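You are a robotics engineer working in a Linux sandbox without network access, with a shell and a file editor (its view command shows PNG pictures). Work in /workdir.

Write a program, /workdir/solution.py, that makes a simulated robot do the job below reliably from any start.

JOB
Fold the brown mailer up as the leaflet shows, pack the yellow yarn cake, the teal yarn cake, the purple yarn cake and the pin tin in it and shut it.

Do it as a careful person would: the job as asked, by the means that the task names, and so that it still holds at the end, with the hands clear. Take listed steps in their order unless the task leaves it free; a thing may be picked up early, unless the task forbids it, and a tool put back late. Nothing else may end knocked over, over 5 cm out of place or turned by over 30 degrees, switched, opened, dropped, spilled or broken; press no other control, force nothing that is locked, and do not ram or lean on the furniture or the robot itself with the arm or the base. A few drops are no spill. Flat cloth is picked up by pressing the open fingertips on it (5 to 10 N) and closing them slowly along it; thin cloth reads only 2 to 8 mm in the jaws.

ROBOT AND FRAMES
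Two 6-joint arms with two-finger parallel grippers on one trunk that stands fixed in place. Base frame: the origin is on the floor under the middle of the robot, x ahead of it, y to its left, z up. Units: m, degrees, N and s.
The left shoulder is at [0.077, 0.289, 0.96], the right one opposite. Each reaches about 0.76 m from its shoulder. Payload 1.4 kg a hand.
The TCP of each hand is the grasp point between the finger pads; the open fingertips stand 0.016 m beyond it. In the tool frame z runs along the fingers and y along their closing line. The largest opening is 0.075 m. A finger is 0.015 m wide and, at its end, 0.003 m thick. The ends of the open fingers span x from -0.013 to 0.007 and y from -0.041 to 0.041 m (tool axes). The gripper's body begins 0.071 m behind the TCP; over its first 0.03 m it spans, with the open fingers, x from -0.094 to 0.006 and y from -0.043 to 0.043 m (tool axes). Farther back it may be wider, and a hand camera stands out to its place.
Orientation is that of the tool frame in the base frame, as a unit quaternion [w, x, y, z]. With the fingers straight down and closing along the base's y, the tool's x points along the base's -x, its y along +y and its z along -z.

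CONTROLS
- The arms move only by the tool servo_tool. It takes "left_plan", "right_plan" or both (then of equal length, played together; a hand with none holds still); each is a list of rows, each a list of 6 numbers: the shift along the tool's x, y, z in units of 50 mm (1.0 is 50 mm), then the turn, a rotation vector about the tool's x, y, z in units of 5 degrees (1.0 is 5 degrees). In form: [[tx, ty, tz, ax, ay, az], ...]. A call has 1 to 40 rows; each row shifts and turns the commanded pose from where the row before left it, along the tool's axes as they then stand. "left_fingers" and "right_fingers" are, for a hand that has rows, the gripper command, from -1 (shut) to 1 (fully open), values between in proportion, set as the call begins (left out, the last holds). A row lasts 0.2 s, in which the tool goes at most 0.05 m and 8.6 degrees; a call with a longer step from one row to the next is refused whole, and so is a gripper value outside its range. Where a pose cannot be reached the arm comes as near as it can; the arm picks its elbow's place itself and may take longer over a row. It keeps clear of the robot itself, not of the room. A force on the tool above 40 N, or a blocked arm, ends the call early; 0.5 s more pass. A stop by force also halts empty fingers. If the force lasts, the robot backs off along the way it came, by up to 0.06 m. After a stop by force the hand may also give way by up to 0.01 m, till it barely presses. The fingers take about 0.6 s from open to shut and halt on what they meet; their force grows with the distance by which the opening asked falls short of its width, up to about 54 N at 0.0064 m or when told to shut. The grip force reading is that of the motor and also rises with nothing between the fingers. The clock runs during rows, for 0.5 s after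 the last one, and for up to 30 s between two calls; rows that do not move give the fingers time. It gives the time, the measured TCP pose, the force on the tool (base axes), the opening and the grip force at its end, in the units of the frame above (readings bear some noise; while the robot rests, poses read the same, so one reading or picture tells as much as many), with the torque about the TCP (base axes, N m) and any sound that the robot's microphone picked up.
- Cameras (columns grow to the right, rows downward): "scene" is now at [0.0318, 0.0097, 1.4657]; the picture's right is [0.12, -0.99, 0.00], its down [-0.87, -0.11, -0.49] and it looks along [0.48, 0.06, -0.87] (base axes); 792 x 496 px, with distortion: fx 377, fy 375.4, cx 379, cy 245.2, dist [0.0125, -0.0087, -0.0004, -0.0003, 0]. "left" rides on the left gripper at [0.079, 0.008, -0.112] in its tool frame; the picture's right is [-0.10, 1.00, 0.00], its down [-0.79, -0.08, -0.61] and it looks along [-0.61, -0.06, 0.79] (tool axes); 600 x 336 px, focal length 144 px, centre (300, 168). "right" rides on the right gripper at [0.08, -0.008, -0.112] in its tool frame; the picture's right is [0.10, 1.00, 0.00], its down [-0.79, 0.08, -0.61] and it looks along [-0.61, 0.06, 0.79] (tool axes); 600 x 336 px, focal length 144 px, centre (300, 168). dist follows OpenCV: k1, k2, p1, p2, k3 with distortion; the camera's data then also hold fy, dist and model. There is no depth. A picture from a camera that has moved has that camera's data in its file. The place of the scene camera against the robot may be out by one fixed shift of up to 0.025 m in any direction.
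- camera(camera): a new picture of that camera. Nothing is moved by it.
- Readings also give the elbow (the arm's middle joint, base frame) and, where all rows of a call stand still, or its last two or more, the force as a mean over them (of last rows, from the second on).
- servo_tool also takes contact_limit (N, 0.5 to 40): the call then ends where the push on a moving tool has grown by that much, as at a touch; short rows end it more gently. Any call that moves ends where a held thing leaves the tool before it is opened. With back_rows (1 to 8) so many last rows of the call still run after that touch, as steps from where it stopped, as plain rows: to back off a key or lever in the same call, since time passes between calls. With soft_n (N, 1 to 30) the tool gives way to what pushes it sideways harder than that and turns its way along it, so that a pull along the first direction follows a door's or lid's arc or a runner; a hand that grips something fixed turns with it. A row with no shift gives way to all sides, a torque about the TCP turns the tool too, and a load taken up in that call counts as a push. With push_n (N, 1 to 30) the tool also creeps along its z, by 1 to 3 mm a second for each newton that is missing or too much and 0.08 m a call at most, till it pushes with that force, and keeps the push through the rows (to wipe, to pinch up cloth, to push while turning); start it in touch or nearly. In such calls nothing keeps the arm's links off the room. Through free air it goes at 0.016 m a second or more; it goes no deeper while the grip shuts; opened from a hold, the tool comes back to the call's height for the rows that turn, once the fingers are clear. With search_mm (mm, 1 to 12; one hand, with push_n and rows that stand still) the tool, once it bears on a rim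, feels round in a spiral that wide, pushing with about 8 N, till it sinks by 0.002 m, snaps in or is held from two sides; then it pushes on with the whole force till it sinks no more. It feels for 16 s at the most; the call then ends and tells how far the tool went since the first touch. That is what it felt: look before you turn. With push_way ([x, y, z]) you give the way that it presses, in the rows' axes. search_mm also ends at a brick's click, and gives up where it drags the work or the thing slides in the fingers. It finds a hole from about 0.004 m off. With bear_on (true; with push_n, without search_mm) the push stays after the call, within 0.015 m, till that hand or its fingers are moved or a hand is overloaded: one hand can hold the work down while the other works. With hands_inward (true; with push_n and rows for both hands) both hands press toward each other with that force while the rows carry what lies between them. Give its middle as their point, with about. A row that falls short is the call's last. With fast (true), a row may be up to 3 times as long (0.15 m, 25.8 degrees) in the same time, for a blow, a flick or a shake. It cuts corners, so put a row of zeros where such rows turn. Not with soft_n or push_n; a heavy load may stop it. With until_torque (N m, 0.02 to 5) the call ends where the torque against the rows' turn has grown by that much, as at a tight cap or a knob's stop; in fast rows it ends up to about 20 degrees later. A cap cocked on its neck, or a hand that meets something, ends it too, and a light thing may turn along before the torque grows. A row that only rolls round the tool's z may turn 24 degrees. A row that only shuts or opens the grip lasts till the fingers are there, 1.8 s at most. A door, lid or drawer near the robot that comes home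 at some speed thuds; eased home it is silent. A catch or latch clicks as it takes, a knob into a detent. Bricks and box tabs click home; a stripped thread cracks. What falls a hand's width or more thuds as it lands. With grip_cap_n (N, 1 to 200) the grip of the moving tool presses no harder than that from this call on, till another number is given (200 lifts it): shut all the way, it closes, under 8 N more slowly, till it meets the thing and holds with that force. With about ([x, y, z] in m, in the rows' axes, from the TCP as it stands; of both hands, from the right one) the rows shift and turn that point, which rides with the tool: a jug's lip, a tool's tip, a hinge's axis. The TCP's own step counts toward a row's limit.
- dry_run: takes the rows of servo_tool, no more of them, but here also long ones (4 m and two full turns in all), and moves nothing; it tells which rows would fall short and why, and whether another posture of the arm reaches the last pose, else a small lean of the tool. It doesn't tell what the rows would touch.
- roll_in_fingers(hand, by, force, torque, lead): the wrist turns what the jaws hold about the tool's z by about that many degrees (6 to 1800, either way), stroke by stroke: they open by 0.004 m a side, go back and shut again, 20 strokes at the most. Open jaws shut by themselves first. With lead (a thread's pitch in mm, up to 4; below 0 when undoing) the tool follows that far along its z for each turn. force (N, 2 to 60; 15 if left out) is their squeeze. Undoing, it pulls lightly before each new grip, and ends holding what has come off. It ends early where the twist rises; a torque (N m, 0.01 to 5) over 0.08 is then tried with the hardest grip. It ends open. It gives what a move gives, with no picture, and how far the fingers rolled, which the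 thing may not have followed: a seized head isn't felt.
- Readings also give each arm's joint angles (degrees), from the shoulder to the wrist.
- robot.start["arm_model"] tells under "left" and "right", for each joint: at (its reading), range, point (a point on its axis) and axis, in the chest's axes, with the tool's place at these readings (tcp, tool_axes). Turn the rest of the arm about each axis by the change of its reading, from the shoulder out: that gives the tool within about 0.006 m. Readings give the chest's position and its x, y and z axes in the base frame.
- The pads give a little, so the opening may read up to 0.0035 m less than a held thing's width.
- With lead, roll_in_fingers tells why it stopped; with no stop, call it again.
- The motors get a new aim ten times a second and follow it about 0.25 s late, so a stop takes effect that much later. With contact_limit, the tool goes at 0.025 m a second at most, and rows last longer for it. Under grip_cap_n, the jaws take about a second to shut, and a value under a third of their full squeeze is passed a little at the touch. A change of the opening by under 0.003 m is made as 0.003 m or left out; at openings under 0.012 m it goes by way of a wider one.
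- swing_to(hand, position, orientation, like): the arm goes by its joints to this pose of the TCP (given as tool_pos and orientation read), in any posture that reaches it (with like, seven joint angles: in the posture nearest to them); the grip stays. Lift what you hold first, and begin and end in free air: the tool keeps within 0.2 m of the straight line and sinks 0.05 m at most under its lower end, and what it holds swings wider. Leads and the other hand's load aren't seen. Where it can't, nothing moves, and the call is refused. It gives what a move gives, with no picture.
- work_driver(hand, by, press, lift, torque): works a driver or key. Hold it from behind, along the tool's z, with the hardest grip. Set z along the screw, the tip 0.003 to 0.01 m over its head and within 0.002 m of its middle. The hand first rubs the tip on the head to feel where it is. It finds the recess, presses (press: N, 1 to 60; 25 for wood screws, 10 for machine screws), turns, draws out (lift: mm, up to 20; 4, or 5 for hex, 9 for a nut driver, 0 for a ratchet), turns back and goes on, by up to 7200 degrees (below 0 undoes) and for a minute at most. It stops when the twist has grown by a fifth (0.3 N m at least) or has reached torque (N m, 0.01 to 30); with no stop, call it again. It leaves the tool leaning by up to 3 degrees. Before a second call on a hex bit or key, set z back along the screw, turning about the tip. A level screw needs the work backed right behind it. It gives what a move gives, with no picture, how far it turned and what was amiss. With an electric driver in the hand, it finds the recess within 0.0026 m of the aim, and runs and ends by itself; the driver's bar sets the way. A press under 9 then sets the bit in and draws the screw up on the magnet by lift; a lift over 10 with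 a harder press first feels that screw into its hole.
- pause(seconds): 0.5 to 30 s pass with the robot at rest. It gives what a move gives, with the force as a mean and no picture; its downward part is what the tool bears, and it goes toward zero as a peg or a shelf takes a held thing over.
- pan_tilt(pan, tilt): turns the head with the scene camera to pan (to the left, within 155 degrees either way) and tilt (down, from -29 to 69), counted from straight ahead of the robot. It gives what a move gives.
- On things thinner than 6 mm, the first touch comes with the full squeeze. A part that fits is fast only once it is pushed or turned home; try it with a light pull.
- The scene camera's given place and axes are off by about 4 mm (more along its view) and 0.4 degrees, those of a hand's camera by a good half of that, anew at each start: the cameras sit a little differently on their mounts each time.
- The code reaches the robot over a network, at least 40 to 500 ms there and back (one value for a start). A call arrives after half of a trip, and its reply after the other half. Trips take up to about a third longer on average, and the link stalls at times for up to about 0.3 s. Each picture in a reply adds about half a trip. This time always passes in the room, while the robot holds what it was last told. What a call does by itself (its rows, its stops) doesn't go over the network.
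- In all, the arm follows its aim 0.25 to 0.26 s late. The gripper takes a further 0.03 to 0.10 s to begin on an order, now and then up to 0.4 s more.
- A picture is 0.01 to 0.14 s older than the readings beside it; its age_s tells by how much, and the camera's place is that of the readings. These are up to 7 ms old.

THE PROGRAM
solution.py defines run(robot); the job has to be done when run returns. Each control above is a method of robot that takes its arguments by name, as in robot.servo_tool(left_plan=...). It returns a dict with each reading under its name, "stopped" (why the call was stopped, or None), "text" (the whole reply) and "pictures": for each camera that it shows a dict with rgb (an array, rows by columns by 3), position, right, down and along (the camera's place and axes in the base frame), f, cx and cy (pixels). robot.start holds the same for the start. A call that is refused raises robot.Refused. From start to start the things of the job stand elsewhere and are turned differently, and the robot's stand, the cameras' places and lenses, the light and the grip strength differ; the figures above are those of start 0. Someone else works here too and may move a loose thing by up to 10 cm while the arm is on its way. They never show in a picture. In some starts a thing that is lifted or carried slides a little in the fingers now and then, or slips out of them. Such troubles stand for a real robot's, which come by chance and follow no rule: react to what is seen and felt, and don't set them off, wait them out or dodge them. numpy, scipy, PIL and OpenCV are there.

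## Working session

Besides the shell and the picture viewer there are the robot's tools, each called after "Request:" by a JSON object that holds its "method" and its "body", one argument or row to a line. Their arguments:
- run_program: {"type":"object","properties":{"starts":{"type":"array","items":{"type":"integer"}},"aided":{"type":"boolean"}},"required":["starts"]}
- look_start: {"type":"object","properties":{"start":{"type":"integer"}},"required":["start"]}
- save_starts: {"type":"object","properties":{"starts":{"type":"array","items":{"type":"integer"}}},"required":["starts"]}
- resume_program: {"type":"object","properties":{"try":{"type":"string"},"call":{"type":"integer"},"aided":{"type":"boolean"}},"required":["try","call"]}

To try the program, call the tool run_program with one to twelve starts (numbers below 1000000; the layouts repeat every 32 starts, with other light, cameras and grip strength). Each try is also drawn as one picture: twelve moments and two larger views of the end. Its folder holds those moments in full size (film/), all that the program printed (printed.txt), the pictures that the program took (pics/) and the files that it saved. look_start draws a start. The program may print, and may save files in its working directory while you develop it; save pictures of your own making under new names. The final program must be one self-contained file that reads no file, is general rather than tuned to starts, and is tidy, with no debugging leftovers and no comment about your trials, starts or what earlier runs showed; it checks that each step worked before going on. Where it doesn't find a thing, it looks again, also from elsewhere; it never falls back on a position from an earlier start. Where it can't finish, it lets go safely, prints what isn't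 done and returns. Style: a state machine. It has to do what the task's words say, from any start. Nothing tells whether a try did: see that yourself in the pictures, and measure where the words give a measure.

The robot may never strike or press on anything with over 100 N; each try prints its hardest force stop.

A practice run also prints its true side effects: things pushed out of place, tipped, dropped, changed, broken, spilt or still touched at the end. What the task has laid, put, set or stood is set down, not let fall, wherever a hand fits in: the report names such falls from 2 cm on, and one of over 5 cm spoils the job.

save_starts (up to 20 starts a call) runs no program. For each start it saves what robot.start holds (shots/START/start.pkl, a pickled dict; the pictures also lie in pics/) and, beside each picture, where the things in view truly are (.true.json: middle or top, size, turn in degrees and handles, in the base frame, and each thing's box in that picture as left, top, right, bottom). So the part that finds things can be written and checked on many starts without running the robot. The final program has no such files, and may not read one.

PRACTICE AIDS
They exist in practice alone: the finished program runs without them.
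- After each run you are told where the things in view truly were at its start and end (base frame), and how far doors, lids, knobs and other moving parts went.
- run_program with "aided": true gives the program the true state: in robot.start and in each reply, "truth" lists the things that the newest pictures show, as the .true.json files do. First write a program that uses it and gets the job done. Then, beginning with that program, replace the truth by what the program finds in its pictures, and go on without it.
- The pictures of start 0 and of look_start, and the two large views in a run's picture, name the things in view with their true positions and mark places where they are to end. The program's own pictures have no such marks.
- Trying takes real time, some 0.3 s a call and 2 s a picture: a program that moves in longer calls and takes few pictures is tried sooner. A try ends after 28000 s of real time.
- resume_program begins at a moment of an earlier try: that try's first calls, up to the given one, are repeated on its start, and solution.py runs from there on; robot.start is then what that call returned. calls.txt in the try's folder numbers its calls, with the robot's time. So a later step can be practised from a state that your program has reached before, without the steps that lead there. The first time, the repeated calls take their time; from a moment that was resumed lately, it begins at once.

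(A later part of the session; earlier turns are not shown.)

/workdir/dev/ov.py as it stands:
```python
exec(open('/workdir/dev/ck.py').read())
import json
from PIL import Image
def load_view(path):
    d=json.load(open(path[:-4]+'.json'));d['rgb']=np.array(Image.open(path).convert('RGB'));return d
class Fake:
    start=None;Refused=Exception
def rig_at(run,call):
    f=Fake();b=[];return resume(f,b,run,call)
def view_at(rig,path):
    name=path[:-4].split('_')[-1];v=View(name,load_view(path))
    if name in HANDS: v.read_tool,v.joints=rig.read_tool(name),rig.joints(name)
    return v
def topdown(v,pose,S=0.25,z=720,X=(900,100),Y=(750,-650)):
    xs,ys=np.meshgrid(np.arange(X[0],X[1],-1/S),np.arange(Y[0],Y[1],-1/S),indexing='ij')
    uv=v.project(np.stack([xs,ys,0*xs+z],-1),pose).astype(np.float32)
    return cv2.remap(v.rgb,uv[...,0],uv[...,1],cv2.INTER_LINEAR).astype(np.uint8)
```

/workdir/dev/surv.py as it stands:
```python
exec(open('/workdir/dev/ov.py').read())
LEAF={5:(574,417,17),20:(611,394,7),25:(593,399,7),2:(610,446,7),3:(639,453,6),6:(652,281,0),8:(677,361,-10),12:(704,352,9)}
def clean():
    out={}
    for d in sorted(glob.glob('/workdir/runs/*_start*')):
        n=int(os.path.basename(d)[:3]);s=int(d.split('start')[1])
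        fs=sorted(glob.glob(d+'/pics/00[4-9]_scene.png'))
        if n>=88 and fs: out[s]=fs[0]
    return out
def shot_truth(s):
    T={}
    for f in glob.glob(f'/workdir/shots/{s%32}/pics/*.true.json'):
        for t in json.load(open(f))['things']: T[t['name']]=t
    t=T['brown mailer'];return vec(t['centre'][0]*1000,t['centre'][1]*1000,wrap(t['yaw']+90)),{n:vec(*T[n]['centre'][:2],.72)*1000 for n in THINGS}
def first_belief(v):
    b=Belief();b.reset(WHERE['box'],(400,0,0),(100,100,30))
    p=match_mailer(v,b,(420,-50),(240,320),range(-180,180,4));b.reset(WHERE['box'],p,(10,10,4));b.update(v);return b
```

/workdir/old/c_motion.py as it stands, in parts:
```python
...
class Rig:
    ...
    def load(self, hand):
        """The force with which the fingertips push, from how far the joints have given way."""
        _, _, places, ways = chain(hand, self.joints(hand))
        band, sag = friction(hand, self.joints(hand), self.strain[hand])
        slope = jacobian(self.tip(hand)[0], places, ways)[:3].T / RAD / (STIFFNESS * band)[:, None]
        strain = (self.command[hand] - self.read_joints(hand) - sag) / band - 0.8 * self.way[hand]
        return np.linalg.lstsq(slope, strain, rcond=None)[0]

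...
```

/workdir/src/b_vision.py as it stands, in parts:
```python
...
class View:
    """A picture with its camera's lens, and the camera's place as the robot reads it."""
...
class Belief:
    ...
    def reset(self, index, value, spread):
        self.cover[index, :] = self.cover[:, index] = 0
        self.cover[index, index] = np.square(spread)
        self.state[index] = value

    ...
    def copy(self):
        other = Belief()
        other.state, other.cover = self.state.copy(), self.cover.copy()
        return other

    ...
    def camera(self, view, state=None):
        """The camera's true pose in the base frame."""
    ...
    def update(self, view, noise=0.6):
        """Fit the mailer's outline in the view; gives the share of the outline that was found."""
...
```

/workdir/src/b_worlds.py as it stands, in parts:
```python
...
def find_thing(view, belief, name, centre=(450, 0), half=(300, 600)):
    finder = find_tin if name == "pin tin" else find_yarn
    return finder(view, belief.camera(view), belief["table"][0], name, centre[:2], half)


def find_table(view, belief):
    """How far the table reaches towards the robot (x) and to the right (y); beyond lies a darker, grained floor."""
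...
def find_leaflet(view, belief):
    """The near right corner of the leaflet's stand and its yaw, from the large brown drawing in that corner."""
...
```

Request:
{"method": "run_program", "body": {
  "starts": [55,56,58,59,60,61,62,63],
  "aided": true
}}

```text
start 55: the program ran to its end; ended at 9 s after 6 calls; force stops 0; side effects: none; picture: runs/091_start55/film.png
truly, at the start (base frame, m): brown mailer middle [0.349, -0.102, 0.721], turned -96.0 degrees; yellow yarn cake middle [0.294, -0.39, 0.734], turned -67.0 degrees; brown mailer inside top [0.353, -0.102, 0.723], turned -96.0 degrees; teal yarn cake middle [0.543, -0.334, 0.734], turned 26.0 degrees; purple yarn cake middle [0.408, 0.158, 0.734], turned 121.0 degrees; pin tin middle [0.305, 0.233, 0.73], turned 121.0 degrees; brown mailer left front ear middle [0.282, 0.024, 0.721], turned to -0.0 degrees (shut 90.0, open 0.0); brown mailer left outer wall middle [0.361, 0.022, 0.721], turned to -0.0 degrees (shut 90.0, open 0.0); brown mailer left wall top middle [0.364, 0.052, 0.721], turned to 0.0 degrees (shut 90.0, open 0.0); brown mailer left inner wall middle [0.367, 0.081, 0.721], turned to 0.0 degrees (shut 90.0, open 0.0); brown mailer front wall middle [0.269, -0.094, 0.721], turned to 0.0 degrees (shut 90.0, open 0.0); brown mailer right outer wall middle [0.336, -0.226, 0.721], turned to -0.0 degrees (shut 90.0, open 0.0); brown mailer right wall top middle [0.333, -0.256, 0.721], turned to 0.0 degrees (shut 90.0, open 0.0); brown mailer right inner wall middle [0.33, -0.285, 0.721], turned to 0.0 degrees (shut 90.0, open 0.0); brown mailer right front ear middle [0.258, -0.212, 0.721], turned to -0.0 degrees (shut 90.0, open 0.0); brown mailer right back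 ear middle [0.415, -0.228, 0.721], turned to 0.0 degrees (shut 90.0, open 0.0)
truly, at the end (base frame, m): brown mailer middle [0.349, -0.102, 0.721], turned -96.0 degrees; yellow yarn cake middle [0.294, -0.39, 0.734], turned -67.0 degrees; brown mailer inside top [0.353, -0.102, 0.723], turned -96.0 degrees; teal yarn cake middle [0.543, -0.334, 0.734], turned 26.0 degrees; purple yarn cake middle [0.408, 0.158, 0.734], turned 121.0 degrees; pin tin middle [0.305, 0.233, 0.73], turned 121.0 degrees; brown mailer right inner wall middle [0.33, -0.285, 0.721], turned to 0.0 degrees (shut 90.0, open 0.0); brown mailer right wall top middle [0.333, -0.256, 0.721], turned to 0.0 degrees (shut 90.0, open 0.0); brown mailer right outer wall middle [0.336, -0.226, 0.721], turned to -0.0 degrees (shut 90.0, open 0.0); brown mailer right front ear middle [0.258, -0.212, 0.721], turned to -0.0 degrees (shut 90.0, open 0.0); brown mailer right back ear middle [0.415, -0.228, 0.721], turned to 0.0 degrees (shut 90.0, open 0.0); brown mailer right lid wing middle [0.497, -0.224, 0.721], turned to 0.0 degrees (shut 90.0, open 0.0); brown mailer front wall middle [0.269, -0.094, 0.721], turned to 0.0 degrees (shut 90.0, open 0.0); brown mailer back wall middle [0.429, -0.11, 0.721], turned to -0.0 degrees (shut 90.0, open 0.0); brown mailer left inner wall middle [0.367, 0.081, 0.721], turned to 0.0 degrees (shut 90.0, open 0.0); leaflet middle [0.645, 0.288, 0.853], turned -102.0 degrees
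truly, parts that move: brown mailer left front ear turns from 90 (shut) to 0 (open) degrees: -0 at the start, -0 to -0 on the way, -0 at the end; brown mailer left outer wall turns from 90 (shut) to 0 (open) degrees: -0 at the start, -0 to -0 on the way, -0 at the end; brown mailer left wall top turns from 90 (shut) to 0 (open) degrees: 0 at the start, 0 to 0 on the way, 0 at the end; brown mailer left inner wall turns from 90 (shut) to 0 (open) degrees: 0 at the start, 0 to 0 on the way, 0 at the end; brown mailer front wall turns from 90 (shut) to 0 (open) degrees: 0 at the start, 0 to 0 on the way, 0 at the end; brown mailer right outer wall turns from 90 (shut) to 0 (open) degrees: -0 at the start, -0 to -0 on the way, -0 at the end; brown mailer right wall top turns from 90 (shut) to 0 (open) degrees: 0 at the start, 0 to 0 on the way, 0 at the end; brown mailer right inner wall turns from 90 (shut) to 0 (open) degrees: 0 at the start, 0 to 0 on the way, 0 at the end
END call 6

start 56: the program ran to its end; ended at 9 s after 6 calls; force stops 0; side effects: none; picture: runs/091_start56/film.png
truly, at the start (base frame, m): brown mailer middle [0.396, -0.044, 0.721], turned -65.0 degrees; yellow yarn cake middle [0.659, -0.209, 0.734], turned -48.0 degrees; brown mailer inside top [0.4, -0.042, 0.723], turned -65.0 degrees; teal yarn cake middle [0.431, -0.323, 0.734], turned 26.0 degrees; purple yarn cake middle [0.487, 0.314, 0.734], turned -143.0 degrees; pin tin middle [0.442, 0.184, 0.73], turned 71.0 degrees; brown mailer left wall top middle [0.331, 0.096, 0.721], turned to 0.0 degrees (shut 90.0, open 0.0); brown mailer left inner wall middle [0.318, 0.123, 0.721], turned to 0.0 degrees (shut 90.0, open 0.0); brown mailer left back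 ear middle [0.418, 0.097, 0.721], turned to 0.0 degrees (shut 90.0, open 0.0); brown mailer left outer wall middle [0.343, 0.069, 0.721], turned to -0.0 degrees (shut 90.0, open 0.0); brown mailer left lid wing middle [0.497, 0.12, 0.721], turned to 0.0 degrees (shut 90.0, open 0.0); brown mailer left front ear middle [0.274, 0.03, 0.721], turned to -0.0 degrees (shut 90.0, open 0.0); brown mailer front wall middle [0.323, -0.078, 0.721], turned to 0.0 degrees (shut 90.0, open 0.0); brown mailer right front ear middle [0.374, -0.185, 0.721], turned to -0.0 degrees (shut 90.0, open 0.0); brown mailer back wall middle [0.469, -0.01, 0.721], turned to -0.0 degrees (shut 90.0, open 0.0); brown mailer lid middle [0.541, 0.023, 0.721], turned to -0.0 degrees (shut 90.0, open 0.0)
truly, at the end (base frame, m): brown mailer middle [0.396, -0.044, 0.721], turned -65.0 degrees; yellow yarn cake middle [0.659, -0.209, 0.734], turned -48.0 degrees; brown mailer inside top [0.4, -0.042, 0.723], turned -65.0 degrees; teal yarn cake middle [0.431, -0.323, 0.734], turned 26.0 degrees; purple yarn cake middle [0.487, 0.314, 0.734], turned -143.0 degrees; pin tin middle [0.442, 0.184, 0.73], turned 71.0 degrees; brown mailer right front ear middle [0.374, -0.185, 0.721], turned to -0.0 degrees (shut 90.0, open 0.0); brown mailer right inner wall middle [0.474, -0.211, 0.721], turned to 0.0 degrees (shut 90.0, open 0.0); brown mailer left inner wall middle [0.318, 0.123, 0.721], turned to 0.0 degrees (shut 90.0, open 0.0); brown mailer right wall top middle [0.461, -0.184, 0.721], turned to 0.0 degrees (shut 90.0, open 0.0); brown mailer right outer wall middle [0.449, -0.157, 0.721], turned to -0.0 degrees (shut 90.0, open 0.0); brown mailer left wall top middle [0.331, 0.096, 0.721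], turned to 0.0 degrees (shut 90.0, open 0.0); brown mailer front wall middle [0.323, -0.078, 0.721], turned to 0.0 degrees (shut 90.0, open 0.0); brown mailer left back ear middle [0.418, 0.097, 0.721], turned to 0.0 degrees (shut 90.0, open 0.0); brown mailer left outer wall middle [0.343, 0.069, 0.721], turned to -0.0 degrees (shut 90.0, open 0.0); brown mailer left lid wing middle [0.497, 0.12, 0.721], turned to 0.0 degrees (shut 90.0, open 0.0)
truly, parts that move: brown mailer left wall top turns from 90 (shut) to 0 (open) degrees: 0 at the start, 0 to 0 on the way, 0 at the end; brown mailer left inner wall turns from 90 (shut) to 0 (open) degrees: 0 at the start, 0 to 0 on the way, 0 at the end; brown mailer left back ear turns from 90 (shut) to 0 (open) degrees: 0 at the start, 0 to 0 on the way, 0 at the end; brown mailer left outer wall turns from 90 (shut) to 0 (open) degrees: -0 at the start, -0 to -0 on the way, -0 at the end; brown mailer left lid wing turns from 90 (shut) to 0 (open) degrees: 0 at the start, 0 to 0 on the way, 0 at the end; brown mailer left front ear turns from 90 (shut) to 0 (open) degrees: -0 at the start, -0 to -0 on the way, -0 at the end; brown mailer front wall turns from 90 (shut) to 0 (open) degrees: 0 at the start, 0 to 0 on the way, 0 at the end; brown mailer right front ear turns from 90 (shut) to 0 (open) degrees: -0 at the start, -0 to -0 on the way, -0 at the end
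END call 6

start 58: the program ran to its end; ended at 8 s after 6 calls; force stops 0; side effects: none; picture: runs/091_start58/film.png
truly, at the start (base frame, m): brown mailer middle [0.439, -0.034, 0.721], turned -95.0 degrees; yellow yarn cake middle [0.329, -0.34, 0.734], turned -171.0 degrees; brown mailer inside top [0.443, -0.034, 0.723], turned -95.0 degrees; teal yarn cake middle [0.489, -0.335, 0.734], turned 171.0 degrees; purple yarn cake middle [0.468, 0.294, 0.734], turned -18.0 degrees; pin tin middle [0.337, 0.188, 0.73], turned 138.0 degrees; brown mailer left front ear middle [0.369, 0.09, 0.721], turned to -0.0 degrees (shut 90.0, open 0.0); brown mailer left outer wall middle [0.449, 0.09, 0.721], turned to -0.0 degrees (shut 90.0, open 0.0); brown mailer left wall top middle [0.451, 0.12, 0.721], turned to 0.0 degrees (shut 90.0, open 0.0); brown mailer left inner wall middle [0.453, 0.149, 0.721], turned to 0.0 degrees (shut 90.0, open 0.0); brown mailer front wall middle [0.359, -0.028, 0.721], turned to 0.0 degrees (shut 90.0, open 0.0); brown mailer left back ear middle [0.527, 0.078, 0.721], turned to 0.0 degrees (shut 90.0, open 0.0); brown mailer back wall middle [0.519, -0.041, 0.721], turned to -0.0 degrees (shut 90.0, open 0.0); brown mailer right front ear middle [0.35, -0.146, 0.721], turned to -0.0 degrees (shut 90.0, open 0.0); brown mailer right outer wall middle [0.429, -0.159, 0.721], turned to -0.0 degrees (shut 90.0, open 0.0); brown mailer left lid wing middle [0.607, 0.059, 0.721], turned to 0.0 degrees (shut 90.0, open 0.0)
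truly, at the end (base frame, m): brown mailer middle [0.439, -0.034, 0.721], turned -95.0 degrees; yellow yarn cake middle [0.329, -0.34, 0.734], turned -171.0 degrees; brown mailer inside top [0.443, -0.034, 0.723], turned -95.0 degrees; teal yarn cake middle [0.489, -0.335, 0.734], turned 171.0 degrees; purple yarn cake middle [0.468, 0.294, 0.734], turned -18.0 degrees; pin tin middle [0.337, 0.188, 0.73], turned 138.0 degrees; brown mailer right inner wall middle [0.424, -0.218, 0.721], turned to 0.0 degrees (shut 90.0, open 0.0); brown mailer right wall top middle [0.426, -0.189, 0.721], turned to 0.0 degrees (shut 90.0, open 0.0); brown mailer right front ear middle [0.35, -0.146, 0.721], turned to -0.0 degrees (shut 90.0, open 0.0); brown mailer right outer wall middle [0.429, -0.159, 0.721], turned to -0.0 degrees (shut 90.0, open 0.0); brown mailer left inner wall middle [0.453, 0.149, 0.721], turned to 0.0 degrees (shut 90.0, open 0.0); brown mailer left front ear middle [0.369, 0.09, 0.721], turned to -0.0 degrees (shut 90.0, open 0.0); leaflet middle [0.653, 0.402, 0.853], turned -92.0 degrees; brown mailer left wall top middle [0.451, 0.12, 0.721], turned to 0.0 degrees (shut 90.0, open 0.0); brown mailer right back ear middle [0.508, -0.159, 0.721], turned to 0.0 degrees (shut 90.0, open 0.0); brown mailer left outer wall middle [0.449, 0.09, 0.721], turned to -0.0 degrees (shut 90.0, open 0.0)
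truly, parts that move: brown mailer left front ear turns from 90 (shut) to 0 (open) degrees: -0 at the start, -0 to -0 on the way, -0 at the end; brown mailer left outer wall turns from 90 (shut) to 0 (open) degrees: -0 at the start, -0 to -0 on the way, -0 at the end; brown mailer left wall top turns from 90 (shut) to 0 (open) degrees: 0 at the start, 0 to 0 on the way, 0 at the end; brown mailer left inner wall turns from 90 (shut) to 0 (open) degrees: 0 at the start, 0 to 0 on the way, 0 at the end; brown mailer front wall turns from 90 (shut) to 0 (open) degrees: 0 at the start, 0 to 0 on the way, 0 at the end; brown mailer left back ear turns from 90 (shut) to 0 (open) degrees: 0 at the start, 0 to 0 on the way, 0 at the end; brown mailer back wall turns from 90 (shut) to 0 (open) degrees: -0 at the start, -0 to -0 on the way, -0 at the end; brown mailer right front ear turns from 90 (shut) to 0 (open) degrees: -0 at the start, -0 to -0 on the way, -0 at the end
END call 6

start 59: the program ran to its end; ended at 9 s after 6 calls; force stops 0; side effects: none; picture: runs/091_start59/film.png
truly, at the start (base frame, m): brown mailer middle [0.338, -0.255, 0.721], turned -4.0 degrees; yellow yarn cake middle [0.248, -0.402, 0.734], turned 93.0 degrees; brown mailer inside top [0.338, -0.251, 0.723], turned -4.0 degrees; teal yarn cake middle [0.417, -0.399, 0.734], turned 148.0 degrees; purple yarn cake middle [0.363, 0.317, 0.734], turned -102.0 degrees; pin tin middle [0.351, 0.064, 0.73], turned -78.0 degrees; brown mailer left lid wing middle [0.244, -0.087, 0.721], turned to 0.0 degrees (shut 90.0, open 0.0); brown mailer tuck flap middle [0.356, -0.021, 0.721], turned to -0.0 degrees (shut 90.0, open 0.0); brown mailer lid middle [0.35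, -0.096, 0.721], turned to -0.0 degrees (shut 90.0, open 0.0); brown mailer left back ear middle [0.226, -0.167, 0.721], turned to 0.0 degrees (shut 90.0, open 0.0); brown mailer back wall middle [0.344, -0.175, 0.721], turned to -0.0 degrees (shut 90.0, open 0.0); brown mailer right lid wing middle [0.456, -0.103, 0.721], turned to 0.0 degrees (shut 90.0, open 0.0); brown mailer left front ear middle [0.214, -0.325, 0.721], turned to -0.0 degrees (shut 90.0, open 0.0); brown mailer left outer wall middle [0.213, -0.246, 0.721], turned to -0.0 degrees (shut 90.0, open 0.0); brown mailer front wall middle [0.332, -0.335, 0.721], turned to 0.0 degrees (shut 90.0, open 0.0); brown mailer left wall top middle [0.183, -0.243, 0.721], turned to -0.0 degrees (shut 90.0, open 0.0)
truly, at the end (base frame, m): brown mailer middle [0.338, -0.255, 0.721], turned -4.0 degrees; yellow yarn cake middle [0.248, -0.402, 0.734], turned 93.0 degrees; brown mailer inside top [0.338, -0.251, 0.723], turned -4.0 degrees; teal yarn cake middle [0.417, -0.399, 0.734], turned 148.0 degrees; purple yarn cake middle [0.363, 0.317, 0.734], turned -102.0 degrees; pin tin middle [0.351, 0.064, 0.73], turned -78.0 degrees; brown mailer front wall middle [0.332, -0.335, 0.721], turned to 0.0 degrees (shut 90.0, open 0.0); brown mailer left front ear middle [0.214, -0.325, 0.721], turned to -0.0 degrees (shut 90.0, open 0.0); brown mailer left outer wall middle [0.213, -0.246, 0.721], turned to -0.0 degrees (shut 90.0, open 0.0); brown mailer left wall top middle [0.183, -0.243, 0.721], turned to -0.0 degrees (shut 90.0, open 0.0); brown mailer right front ear middle [0.45, -0.343, 0.721], turned to -0.0 degrees (shut 90.0, open 0.0); brown mailer left inner wall middle [0.154, -0.241, 0.721], turned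 to -0.0 degrees (shut 90.0, open 0.0); brown mailer left back ear middle [0.226, -0.167, 0.721], turned to 0.0 degrees (shut 90.0, open 0.0); brown mailer back wall middle [0.344, -0.175, 0.721], turned to -0.0 degrees (shut 90.0, open 0.0); brown mailer right outer wall middle [0.462, -0.265, 0.721], turned to -0.0 degrees (shut 90.0, open 0.0); leaflet middle [0.595, 0.308, 0.853], turned -92.0 degrees
truly, parts that move: brown mailer left lid wing turns from 90 (shut) to 0 (open) degrees: 0 at the start, 0 to 0 on the way, 0 at the end; brown mailer tuck flap turns from 90 (shut) to 0 (open) degrees: -0 at the start, -0 to -0 on the way, -0 at the end; brown mailer lid turns from 90 (shut) to 0 (open) degrees: -0 at the start, -0 to -0 on the way, -0 at the end; brown mailer left back ear turns from 90 (shut) to 0 (open) degrees: 0 at the start, 0 to 0 on the way, 0 at the end; brown mailer back wall turns from 90 (shut) to 0 (open) degrees: -0 at the start, -0 to -0 on the way, -0 at the end; brown mailer right lid wing turns from 90 (shut) to 0 (open) degrees: 0 at the start, 0 to 0 on the way, 0 at the end; brown mailer left front ear turns from 90 (shut) to 0 (open) degrees: -0 at the start, -0 to -0 on the way, -0 at the end; brown mailer left outer wall turns from 90 (shut) to 0 (open) degrees: -0 at the start, -0 to -0 on the way, -0 at the end
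END call 6

start 60: the program ran to its end; ended at 10 s after 6 calls; force stops 0; side effects: none; picture: runs/091_start60/film.png
truly, at the start (base frame, m): brown mailer middle [0.336, 0.004, 0.721], turned -80.0 degrees; yellow yarn cake middle [0.567, -0.225, 0.734], turned 11.0 degrees; brown mailer inside top [0.34, 0.005, 0.723], turned -80.0 degrees; teal yarn cake middle [0.337, -0.273, 0.734], turned 140.0 degrees; purple yarn cake middle [0.429, 0.291, 0.734], turned -143.0 degrees; pin tin middle [0.53, 0.256, 0.73], turned -78.0 degrees; brown mailer left outer wall middle [0.313, 0.127, 0.721], turned to -0.0 degrees (shut 90.0, open 0.0); brown mailer left wall top middle [0.308, 0.157, 0.721], turned to 0.0 degrees (shut 90.0, open 0.0); brown mailer left inner wall middle [0.302, 0.186, 0.721], turned to 0.0 degrees (shut 90.0, open 0.0); brown mailer left front ear middle [0.236, 0.107, 0.721], turned to -0.0 degrees (shut 90.0, open 0.0); brown mailer left back ear middle [0.392, 0.135, 0.721], turned to 0.0 degrees (shut 90.0, open 0.0); brown mailer front wall middle [0.257, -0.01, 0.721], turned to 0.0 degrees (shut 90.0, open 0.0); brown mailer back wall middle [0.415, 0.019, 0.721], turned to -0.0 degrees (shut 90.0, open 0.0); brown mailer left lid wing middle [0.474, 0.138, 0.721], turned to 0.0 degrees (shut 90.0, open 0.0); brown mailer right front ear middle [0.279, -0.126, 0.721], turned to -0.0 degrees (shut 90.0, open 0.0); brown mailer right outer wall middle [0.358, -0.119, 0.721], turned to -0.0 degrees (shut 90.0, open 0.0)
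truly, at the end (base frame, m): brown mailer middle [0.336, 0.004, 0.721], turned -80.0 degrees; yellow yarn cake middle [0.567, -0.225, 0.734], turned 11.0 degrees; brown mailer inside top [0.34, 0.005, 0.723], turned -80.0 degrees; teal yarn cake middle [0.337, -0.273, 0.734], turned 140.0 degrees; purple yarn cake middle [0.429, 0.291, 0.734], turned -143.0 degrees; pin tin middle [0.53, 0.256, 0.73], turned -78.0 degrees; brown mailer left inner wall middle [0.302, 0.186, 0.721], turned to 0.0 degrees (shut 90.0, open 0.0); brown mailer left wall top middle [0.308, 0.157, 0.721], turned to 0.0 degrees (shut 90.0, open 0.0); brown mailer right inner wall middle [0.369, -0.177, 0.721], turned to 0.0 degrees (shut 90.0, open 0.0); brown mailer right wall top middle [0.364, -0.148, 0.721], turned to 0.0 degrees (shut 90.0, open 0.0); brown mailer left outer wall middle [0.313, 0.127, 0.721], turned to -0.0 degrees (shut 90.0, open 0.0); brown mailer right front ear middle [0.279, -0.126, 0.721], turned to -0.0 degrees (shut 90.0, open 0.0); brown mailer left back ear middle [0.392, 0.135, 0.721], turned to 0.0 degrees (shut 90.0, open 0.0); brown mailer left front ear middle [0.236, 0.107, 0.721], turned to -0.0 degrees (shut 90.0, open 0.0); brown mailer right outer wall middle [0.358, -0.119, 0.721], turned to -0.0 degrees (shut 90.0, open 0.0); brown mailer left lid wing middle [0.474, 0.138, 0.721], turned to 0.0 degrees (shut 90.0, open 0.0)
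truly, parts that move: brown mailer left outer wall turns from 90 (shut) to 0 (open) degrees: -0 at the start, -0 to -0 on the way, -0 at the end; brown mailer left wall top turns from 90 (shut) to 0 (open) degrees: 0 at the start, 0 to 0 on the way, 0 at the end; brown mailer left inner wall turns from 90 (shut) to 0 (open) degrees: 0 at the start, 0 to 0 on the way, 0 at the end; brown mailer left front ear turns from 90 (shut) to 0 (open) degrees: -0 at the start, -0 to -0 on the way, -0 at the end; brown mailer left back ear turns from 90 (shut) to 0 (open) degrees: 0 at the start, 0 to 0 on the way, 0 at the end; brown mailer front wall turns from 90 (shut) to 0 (open) degrees: 0 at the start, 0 to 0 on the way, 0 at the end; brown mailer back wall turns from 90 (shut) to 0 (open) degrees: -0 at the start, -0 to -0 on the way, -0 at the end; brown mailer left lid wing turns from 90 (shut) to 0 (open) degrees: 0 at the start, 0 to 0 on the way, 0 at the end
END call 6

start 61: the program ran to its end; ended at 9 s after 6 calls; force stops 0; side effects: none; picture: runs/091_start61/film.png
truly, at the start (base frame, m): brown mailer middle [0.406, -0.074, 0.721], turned -82.0 degrees; yellow yarn cake middle [0.314, -0.342, 0.734], turned -12.0 degrees; brown mailer inside top [0.41, -0.073, 0.723], turned -82.0 degrees; teal yarn cake middle [0.434, -0.341, 0.734], turned 153.0 degrees; purple yarn cake middle [0.368, 0.289, 0.734], turned 154.0 degrees; pin tin middle [0.495, 0.182, 0.73], turned 124.0 degrees; brown mailer left front ear middle [0.312, 0.033, 0.721], turned to -0.0 degrees (shut 90.0, open 0.0); brown mailer left wall top middle [0.385, 0.08, 0.721], turned to 0.0 degrees (shut 90.0, open 0.0); brown mailer left inner wall middle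 [0.381, 0.109, 0.721], turned to 0.0 degrees (shut 90.0, open 0.0); brown mailer left outer wall middle [0.389, 0.05, 0.721], turned to -0.0 degrees (shut 90.0, open 0.0); brown mailer left back ear middle [0.469, 0.054, 0.721], turned to 0.0 degrees (shut 90.0, open 0.0); brown mailer front wall middle [0.327, -0.085, 0.721], turned to 0.0 degrees (shut 90.0, open 0.0); brown mailer right front ear middle [0.344, -0.202, 0.721], turned to -0.0 degrees (shut 90.0, open 0.0); brown mailer back wall middle [0.486, -0.063, 0.721], turned to -0.0 degrees (shut 90.0, open 0.0); brown mailer left lid wing middle [0.551, 0.053, 0.721], turned to 0.0 degrees (shut 90.0, open 0.0); brown mailer right wall top middle [0.427, -0.227, 0.721], turned to 0.0 degrees (shut 90.0, open 0.0)
truly, at the end (base frame, m): brown mailer middle [0.406, -0.074, 0.721], turned -82.0 degrees; yellow yarn cake middle [0.314, -0.342, 0.734], turned -12.0 degrees; brown mailer inside top [0.41, -0.073, 0.723], turned -82.0 degrees; teal yarn cake middle [0.434, -0.341, 0.734], turned 153.0 degrees; purple yarn cake middle [0.368, 0.289, 0.734], turned 154.0 degrees; pin tin middle [0.495, 0.182, 0.73], turned 124.0 degrees; brown mailer right front ear middle [0.344, -0.202, 0.721], turned to -0.0 degrees (shut 90.0, open 0.0); brown mailer right inner wall middle [0.431, -0.256, 0.721], turned to 0.0 degrees (shut 90.0, open 0.0); brown mailer right wall top middle [0.427, -0.227, 0.721], turned to 0.0 degrees (shut 90.0, open 0.0); brown mailer right outer wall middle [0.423, -0.198, 0.721], turned to -0.0 degrees (shut 90.0, open 0.0); brown mailer left inner wall middle [0.381, 0.109, 0.721], turned to 0.0 degrees (shut 90.0, open 0.0); brown mailer right back ear middle [0.501, -0.18, 0.721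], turned to 0.0 degrees (shut 90.0, open 0.0); brown mailer front wall middle [0.327, -0.085, 0.721], turned to 0.0 degrees (shut 90.0, open 0.0); brown mailer left wall top middle [0.385, 0.08, 0.721], turned to 0.0 degrees (shut 90.0, open 0.0); leaflet middle [0.676, 0.325, 0.853], turned -93.0 degrees; brown mailer left outer wall middle [0.389, 0.05, 0.721], turned to -0.0 degrees (shut 90.0, open 0.0)
truly, parts that move: brown mailer left front ear turns from 90 (shut) to 0 (open) degrees: -0 at the start, -0 to -0 on the way, -0 at the end; brown mailer left wall top turns from 90 (shut) to 0 (open) degrees: 0 at the start, 0 to 0 on the way, 0 at the end; brown mailer left inner wall turns from 90 (shut) to 0 (open) degrees: 0 at the start, 0 to 0 on the way, 0 at the end; brown mailer left outer wall turns from 90 (shut) to 0 (open) degrees: -0 at the start, -0 to -0 on the way, -0 at the end; brown mailer left back ear turns from 90 (shut) to 0 (open) degrees: 0 at the start, 0 to 0 on the way, 0 at the end; brown mailer front wall turns from 90 (shut) to 0 (open) degrees: 0 at the start, 0 to 0 on the way, 0 at the end; brown mailer right front ear turns from 90 (shut) to 0 (open) degrees: -0 at the start, -0 to -0 on the way, -0 at the end; brown mailer back wall turns from 90 (shut) to 0 (open) degrees: -0 at the start, -0 to -0 on the way, -0 at the end
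END call 6

start 62: the program ran to its end; ended at 10 s after 6 calls; force stops 0; side effects: none; picture: runs/091_start62/film.png
truly, at the start (base frame, m): brown mailer middle [0.464, 0.081, 0.721], turned -155.0 degrees; yellow yarn cake middle [0.362, -0.243, 0.734], turned 76.0 degrees; brown mailer inside top [0.466, 0.078, 0.723], turned -155.0 degrees; teal yarn cake middle [0.362, -0.164, 0.734], turned -148.0 degrees; purple yarn cake middle [0.381, 0.408, 0.734], turned -62.0 degrees; pin tin middle [0.46, 0.396, 0.73], turned 178.0 degrees; brown mailer right inner wall middle [0.296, 0.005, 0.721], turned to 0.0 degrees (shut 90.0, open 0.0); brown mailer right wall top middle [0.323, 0.017, 0.721], turned to 0.0 degrees (shut 90.0, open 0.0); brown mailer right outer wall middle [0.35, 0.029, 0.721], turned to -0.0 degrees (shut 90.0, open 0.0); brown mailer right back ear middle [0.389, -0.04, 0.721], turned to 0.0 degrees (shut 90.0, open 0.0); brown mailer right front ear middle [0.323, 0.104, 0.721], turned to -0.0 degrees (shut 90.0, open 0.0); brown mailer right lid wing middle [0.434, -0.109, 0.721], turned to 0.0 degrees (shut 90.0, open 0.0); brown mailer front wall middle [0.431, 0.154, 0.721], turned to 0.0 degrees (shut 90.0, open 0.0); brown mailer back wall middle [0.498, 0.008, 0.721], turned to -0.0 degrees (shut 90.0, open 0.0); brown mailer lid middle [0.53, -0.064, 0.721], turned to -0.0 degrees (shut 90.0, open 0.0); brown mailer left front ear middle [0.539, 0.203, 0.721], turned to -0.0 degrees (shut 90.0, open 0.0)
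truly, at the end (base frame, m): brown mailer middle [0.464, 0.081, 0.721], turned -155.0 degrees; yellow yarn cake middle [0.362, -0.243, 0.734], turned 76.0 degrees; brown mailer inside top [0.466, 0.078, 0.723], turned -155.0 degrees; teal yarn cake middle [0.362, -0.164, 0.734], turned -148.0 degrees; purple yarn cake middle [0.381, 0.408, 0.734], turned -62.0 degrees; pin tin middle [0.46, 0.396, 0.73], turned 178.0 degrees; brown mailer front wall middle [0.431, 0.154, 0.721], turned to 0.0 degrees (shut 90.0, open 0.0); brown mailer right front ear middle [0.323, 0.104, 0.721], turned to -0.0 degrees (shut 90.0, open 0.0); brown mailer left front ear middle [0.539, 0.203, 0.721], turned to -0.0 degrees (shut 90.0, open 0.0); brown mailer right lid wing middle [0.434, -0.109, 0.721], turned to 0.0 degrees (shut 90.0, open 0.0); leaflet middle [0.666, 0.464, 0.853], turned -74.0 degrees
truly, parts that move: brown mailer right inner wall turns from 90 (shut) to 0 (open) degrees: 0 at the start, 0 to 0 on the way, 0 at the end; brown mailer right wall top turns from 90 (shut) to 0 (open) degrees: 0 at the start, 0 to 0 on the way, 0 at the end; brown mailer right outer wall turns from 90 (shut) to 0 (open) degrees: -0 at the start, -0 to -0 on the way, -0 at the end; brown mailer right back ear turns from 90 (shut) to 0 (open) degrees: 0 at the start, 0 to 0 on the way, 0 at the end; brown mailer right front ear turns from 90 (shut) to 0 (open) degrees: -0 at the start, -0 to -0 on the way, -0 at the end; brown mailer right lid wing turns from 90 (shut) to 0 (open) degrees: 0 at the start, 0 to 0 on the way, 0 at the end; brown mailer front wall turns from 90 (shut) to 0 (open) degrees: 0 at the start, 0 to 0 on the way, 0 at the end; brown mailer back wall turns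 from 90 (shut) to 0 (open) degrees: -0 at the start, -0 to -0 on the way, -0 at the end
END call 6

start 63: the program ran to its end; ended at 9 s after 6 calls; force stops 0; side effects: none; picture: runs/091_start63/film.png
truly, at the start (base frame, m): brown mailer middle [0.481, 0.11, 0.721], turned -127.0 degrees; yellow yarn cake middle [0.507, -0.214, 0.734], turned 107.0 degrees; brown mailer inside top [0.484, 0.108, 0.723], turned -127.0 degrees; teal yarn cake middle [0.425, -0.159, 0.734], turned 116.0 degrees; purple yarn cake middle [0.418, 0.38, 0.734], turned 170.0 degrees; pin tin middle [0.488, 0.392, 0.73], turned -158.0 degrees; brown mailer right inner wall middle [0.37, -0.037, 0.721], turned to 0.0 degrees (shut 90.0, open 0.0); brown mailer left front ear middle [0.489, 0.252, 0.721], turned to -0.0 degrees (shut 90.0, open 0.0); brown mailer right wall top middle [0.388, -0.013, 0.721], turned to 0.0 degrees (shut 90.0, open 0.0); brown mailer front wall middle [0.417, 0.159, 0.721], turned to 0.0 degrees (shut 90.0, open 0.0); brown mailer right front ear middle [0.346, 0.063, 0.721], turned to -0.0 degrees (shut 90.0, open 0.0); brown mailer right outer wall middle [0.406, 0.01, 0.721], turned to -0.0 degrees (shut 90.0, open 0.0); brown mailer left outer wall middle [0.556, 0.21, 0.721], turned to -0.0 degrees (shut 90.0, open 0.0); brown mailer right back ear middle [0.473, -0.032, 0.721], turned to 0.0 degrees (shut 90.0, open 0.0); brown mailer left wall top middle [0.574, 0.234, 0.721], turned to 0.0 degrees (shut 90.0, open 0.0); brown mailer left inner wall middle [0.592, 0.257, 0.721], turned to 0.0 degrees (shut 90.0, open 0.0)
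truly, at the end (base frame, m): brown mailer middle [0.481, 0.11, 0.721], turned -127.0 degrees; yellow yarn cake middle [0.507, -0.214, 0.734], turned 107.0 degrees; brown mailer inside top [0.484, 0.108, 0.723], turned -127.0 degrees; teal yarn cake middle [0.425, -0.159, 0.734], turned 116.0 degrees; purple yarn cake middle [0.418, 0.38, 0.734], turned 170.0 degrees; pin tin middle [0.488, 0.392, 0.73], turned -158.0 degrees; brown mailer left front ear middle [0.489, 0.252, 0.721], turned to -0.0 degrees (shut 90.0, open 0.0); brown mailer front wall middle [0.417, 0.159, 0.721], turned to 0.0 degrees (shut 90.0, open 0.0); brown mailer left outer wall middle [0.556, 0.21, 0.721], turned to -0.0 degrees (shut 90.0, open 0.0); brown mailer right front ear middle [0.346, 0.063, 0.721], turned to -0.0 degrees (shut 90.0, open 0.0); brown mailer left wall top middle [0.574, 0.234, 0.721], turned to 0.0 degrees (shut 90.0, open 0.0); brown mailer left inner wall middle [0.592, 0.257, 0.721], turned to 0.0 degrees (shut 90.0, open 0.0); brown mailer right inner wall middle [0.37, -0.037, 0.721], turned to 0.0 degrees (shut 90.0, open 0.0)
truly, parts that move: brown mailer right inner wall turns from 90 (shut) to 0 (open) degrees: 0 at the start, 0 to 0 on the way, 0 at the end; brown mailer left front ear turns from 90 (shut) to 0 (open) degrees: -0 at the start, -0 to -0 on the way, -0 at the end; brown mailer right wall top turns from 90 (shut) to 0 (open) degrees: 0 at the start, 0 to 0 on the way, 0 at the end; brown mailer front wall turns from 90 (shut) to 0 (open) degrees: 0 at the start, 0 to 0 on the way, 0 at the end; brown mailer right front ear turns from 90 (shut) to 0 (open) degrees: -0 at the start, -0 to -0 on the way, -0 at the end; brown mailer right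 outer wall turns from 90 (shut) to 0 (open) degrees: -0 at the start, -0 to -0 on the way, -0 at the end; brown mailer left outer wall turns from 90 (shut) to 0 (open) degrees: -0 at the start, -0 to -0 on the way, -0 at the end; brown mailer right back ear turns from 90 (shut) to 0 (open) degrees: 0 at the start, 0 to 0 on the way, 0 at the end
END call 6
```

```bash
cd /workdir; ls runs/091_start55/pics; sed -i "s#00\[4-9\]_scene#00[1-9]_scene#; s#out\[s\]=fs\[0\]#out[s]=[f for f in fs if parked(f)][0]#" dev/surv.py; cat >> dev/surv.py <<'E'
def parked(f):
    a=json.load(open(f[:-4]+'.json'))['along'];return abs(a[1])<.02 and abs(a[2]+.883)<.01
E
cat > /tmp/l.py <<'E'
exec(open('/workdir/dev/surv.py').read())
L={}
for s,f in sorted(clean().items(),key=lambda t:t[0]%32):
    b0,T=shot_truth(s)
    v=View('scene',load_view(f));b=first_belief(v)
    e=b['box']-b0
    b.reset(WHERE['scene camera'][:2],b['scene camera'][:2]-e[:2],[2,2]);b.reset(WHERE['box'],b0,(.5,.5,.5));b.update(v)
    lf=find_leaflet(v,b);t=find_table(v,b)
    L[s%32]=(b0,T,lf,t,f)
    er=[None if (p:=find_thing(v,b,n)) is None else round(np.linalg.norm(p[:2]-T[n][:2])) for n in THINGS]
    print(s%32,np.round(e),None if lf is None else (np.round(lf[0][:2]),float(lf[1])),np.round(t),er)
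L[12]=(*shot_truth(12),(vec(642,130,720),9.),(278,-396),None)
pickle.dump(L,open('/workdir/dev/layouts.pkl','wb'))
E
python3 /tmp/l.py
```

```text
000_left.json
000_left.png
000_right.json
000_right.png
000_scene.json
000_scene.png
006_scene.json
006_scene.png
0 [-14.  -8.  -0.] (array([602., 132.]), -3.5) [ 324. -396.] [3, 2, 1, 1]
1 [-7.  8. -0.] (array([607.,  99.]), -2.5) [ 276. -446.] [1, 2, 1, 1]
2 [-8. 18.  0.] (array([538., 228.]), 7.0) [ 200. -346.] [3, 1, 2, 2]
3 [  2. -15.   0.] (array([566., 238.]), 6.5) [ 228. -296.] [3, 2, 3, 4]
4 [  9. -11.  -0.] (array([609., 114.]), 0.0) [ 274. -446.] [2, 1, 2, 2]
5 [ 15. -20.  -0.] (array([546., 185.]), 16.0) [ 206. -346.] [2, 2, 1, 2]
6 [13. -0.  1.] (array([555.,  70.]), 0.0) [ 226. -498.] [4, 3, 2, 3]
7 [-11.   9.  -0.] (array([637., 186.]), 4.0) [ 278. -396.] [1, 2, 2, 1]
8 [ 7. 19.  0.] (array([546., 178.]), -10.0) [ 274. -396.] [2, 1, 2, 1]
9 [ 6. 18.  0.] (array([634., 216.]), -1.5) [ 272. -346.] [3, 1, 1, 1]
10 [17. -5. -0.] (array([595., 178.]), -6.5) [ 274. -398.] [3, 1, 1, 1]
11 [18. -4. -0.] (array([595.,  73.]), 6.5) [ 222. -446.] [1, 1, 1, 1]
13 [-15.   1.   0.] (array([533.,  42.]), 0.0) [ 198. -496.] [2, 0, 2, 2]
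14 [-5. 18. -1.] (array([482., 181.]), -4.0) [ 202. -346.] [2, 2, 1, 1]
15 [18.  2.  0.] (array([563., 305.]), -8.0) [ 278. -396.] [2, 1, 1, 2]
16 [ -5. -20.   0.] (array([539., 160.]), 6.5) [ 200. -394.] [1, 2, 3, 3]
17 [17.  5. -0.] (array([538., 137.]), -2.0) [ 226. -446.] [2, 2, 1, 1]
18 [13. -1.  0.] (array([521., 142.]), 0.0) [ 206. -396.] [2, 2, 1, 1]
19 [-3. 14.  0.] (array([641., 148.]), 0.0) [ 274. -448.] [3, 2, 0, 1]
20 [-10.  -4.  -0.] (array([543., 175.]), 7.5) [ 200. -346.] [3, 2, 2, 3]
21 [-9.  5. -0.] (array([653., -21.]), 17.0) [ 276. -496.] [1, 0, 1, 2]
22 [-17.   1.  -0.] (array([549.,  86.]), -4.5) [ 224. -446.] [306, 1, 1, 1]
23 [15.  9.  0.] (array([510., 106.]), -12.0) [ 228. -496.] [2, 1, 1, 0]
24 [-15. -13.  -0.] (array([628.,  85.]), 2.5) [ 276. -446.] [2, 2, 2, 1]
25 [10. 15. -0.] (array([525., 179.]), 7.5) [ 202. -346.] [1, 1, 1, 1]
26 [ 9. -9.  0.] (array([551., 199.]), -2.5) [ 276. -396.] [0, 1, 2, 1]
27 [ 13. -16.   0.] (array([489., 103.]), -1.5) [ 200. -446.] [3, 4, 2, 1]
28 [12.  5.  0.] (array([587., 188.]), 0.0) [ 224. -396.] [3, 2, 1, 1]
29 [15. -4.  0.] (array([571., 121.]), -2.5) [ 226. -446.] [3, 2, 1, 1]
30 [-14.  -4.  -0.] (array([636., 235.]), 16.5) [ 274. -298.] [3, 2, 2, 2]
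31 [  9. -13.   0.] (array([655., 219.]), -2.5) [ 326. -296.] [3, 2, 2, 1]
```

```bash
cd /workdir; python3 -c "
from PIL import Image
a=Image.open('runs/090_start47/pics/006_scene.png');b=Image.open('runs/090_start54/pics/006_scene.png')
m=Image.new('RGB',(1584,496));m.paste(a,(0,0));m.paste(b,(792,0));m.save('dev/m.png')"
```

```text
Traceback (most recent call last):
  File "<string>", line 3, in <module>
    a=Image.open('runs/090_start47/pics/006_scene.png');b=Image.open('runs/090_start54/pics/006_scene.png')
FileNotFoundError: [Errno 2] No such file or directory: 'runs/090_start47/pics/006_scene.png'
```

View /workdir/dev/m.png

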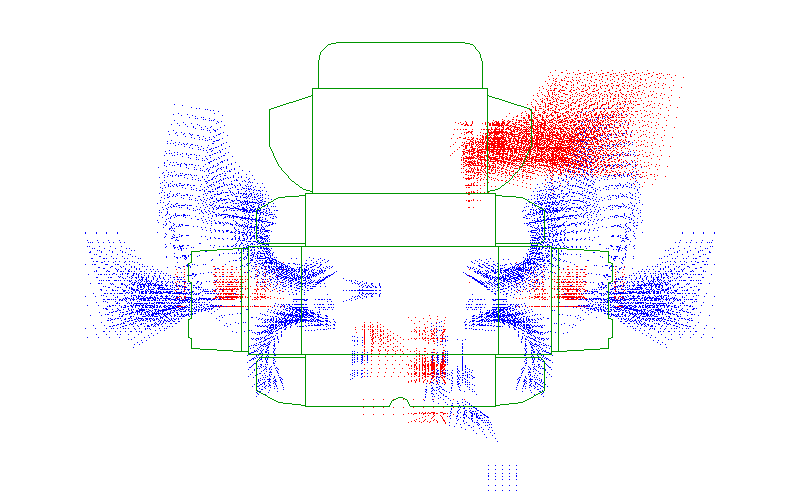

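```bash
cd /workdir; python3 -c "
import pickle
from PIL import Image
L=pickle.load(open('dev/layouts.pkl','rb'))
a=Image.open(L[15][4]);b=Image.open(L[22][4])
m=Image.new('RGB',(1584,496));m.paste(a,(0,0));m.paste(b,(792,0));m.save('dev/m.png')"
```

```text
(no output)
```

View /workdir/dev/m.png

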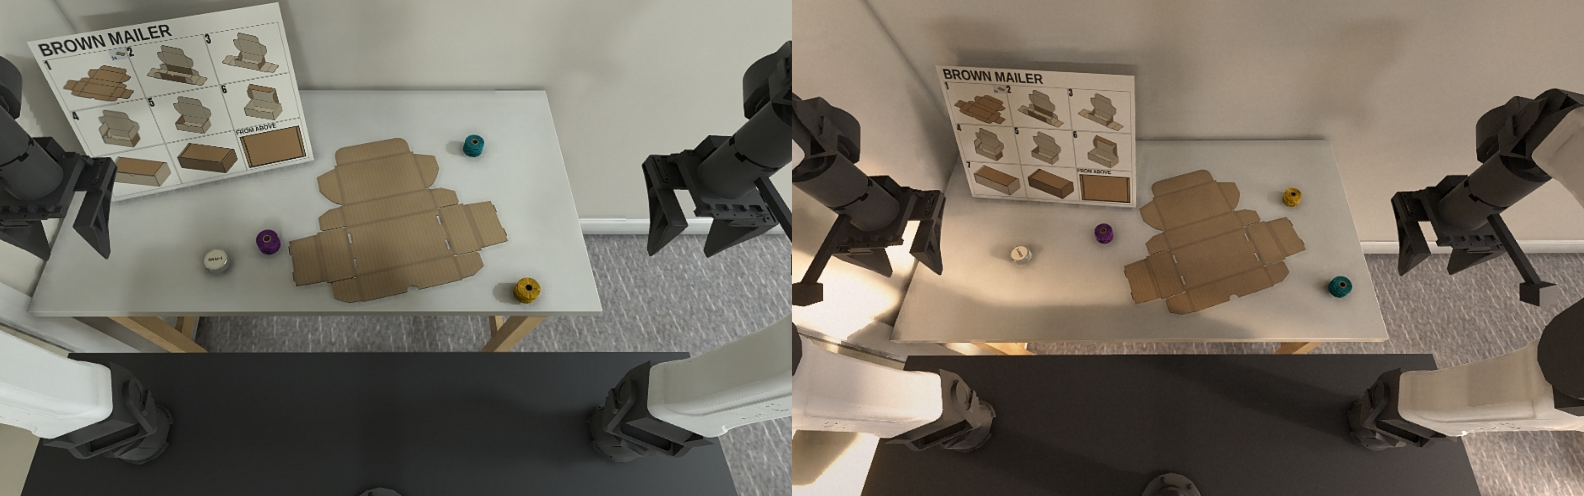

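```bash
cd /workdir; cat > /tmp/l.py <<'E'
exec(open('/workdir/dev/surv.py').read())
L=pickle.load(open('/workdir/dev/layouts.pkl','rb'));B={}
ims=[]
for s in sorted(L):
    b0,T,lf,t,f=L[s]
    if not f: continue
    v=View('scene',load_view(f));b=first_belief(v);e=b['box']-b0
    b.reset(WHERE['scene camera'][:2],b['scene camera'][:2]-e[:2],[2,2]);b.reset(WHERE['box'],b0,(.5,.5,.5));b.update(v);B[s]=(b.state,b.cover)
    p=T['pin tin'];im=topdown(v,b.camera(v),1.3,740,(p[0]+60,p[0]-60),(p[1]+60,p[1]-60))[:156,:156].copy()
    cv2.putText(im,str(s),(2,12),0,.4,(255,0,0));ims.append(im)
pickle.dump(B,open('/workdir/dev/beliefs.pkl','wb'))
ims.append(0*ims[0])
Image.fromarray(np.vstack([np.hstack(ims[i:i+8]) for i in range(0,32,8)])).save('dev/m.png')
E
python3 /tmp/l.py
```

```text
(no output)
```

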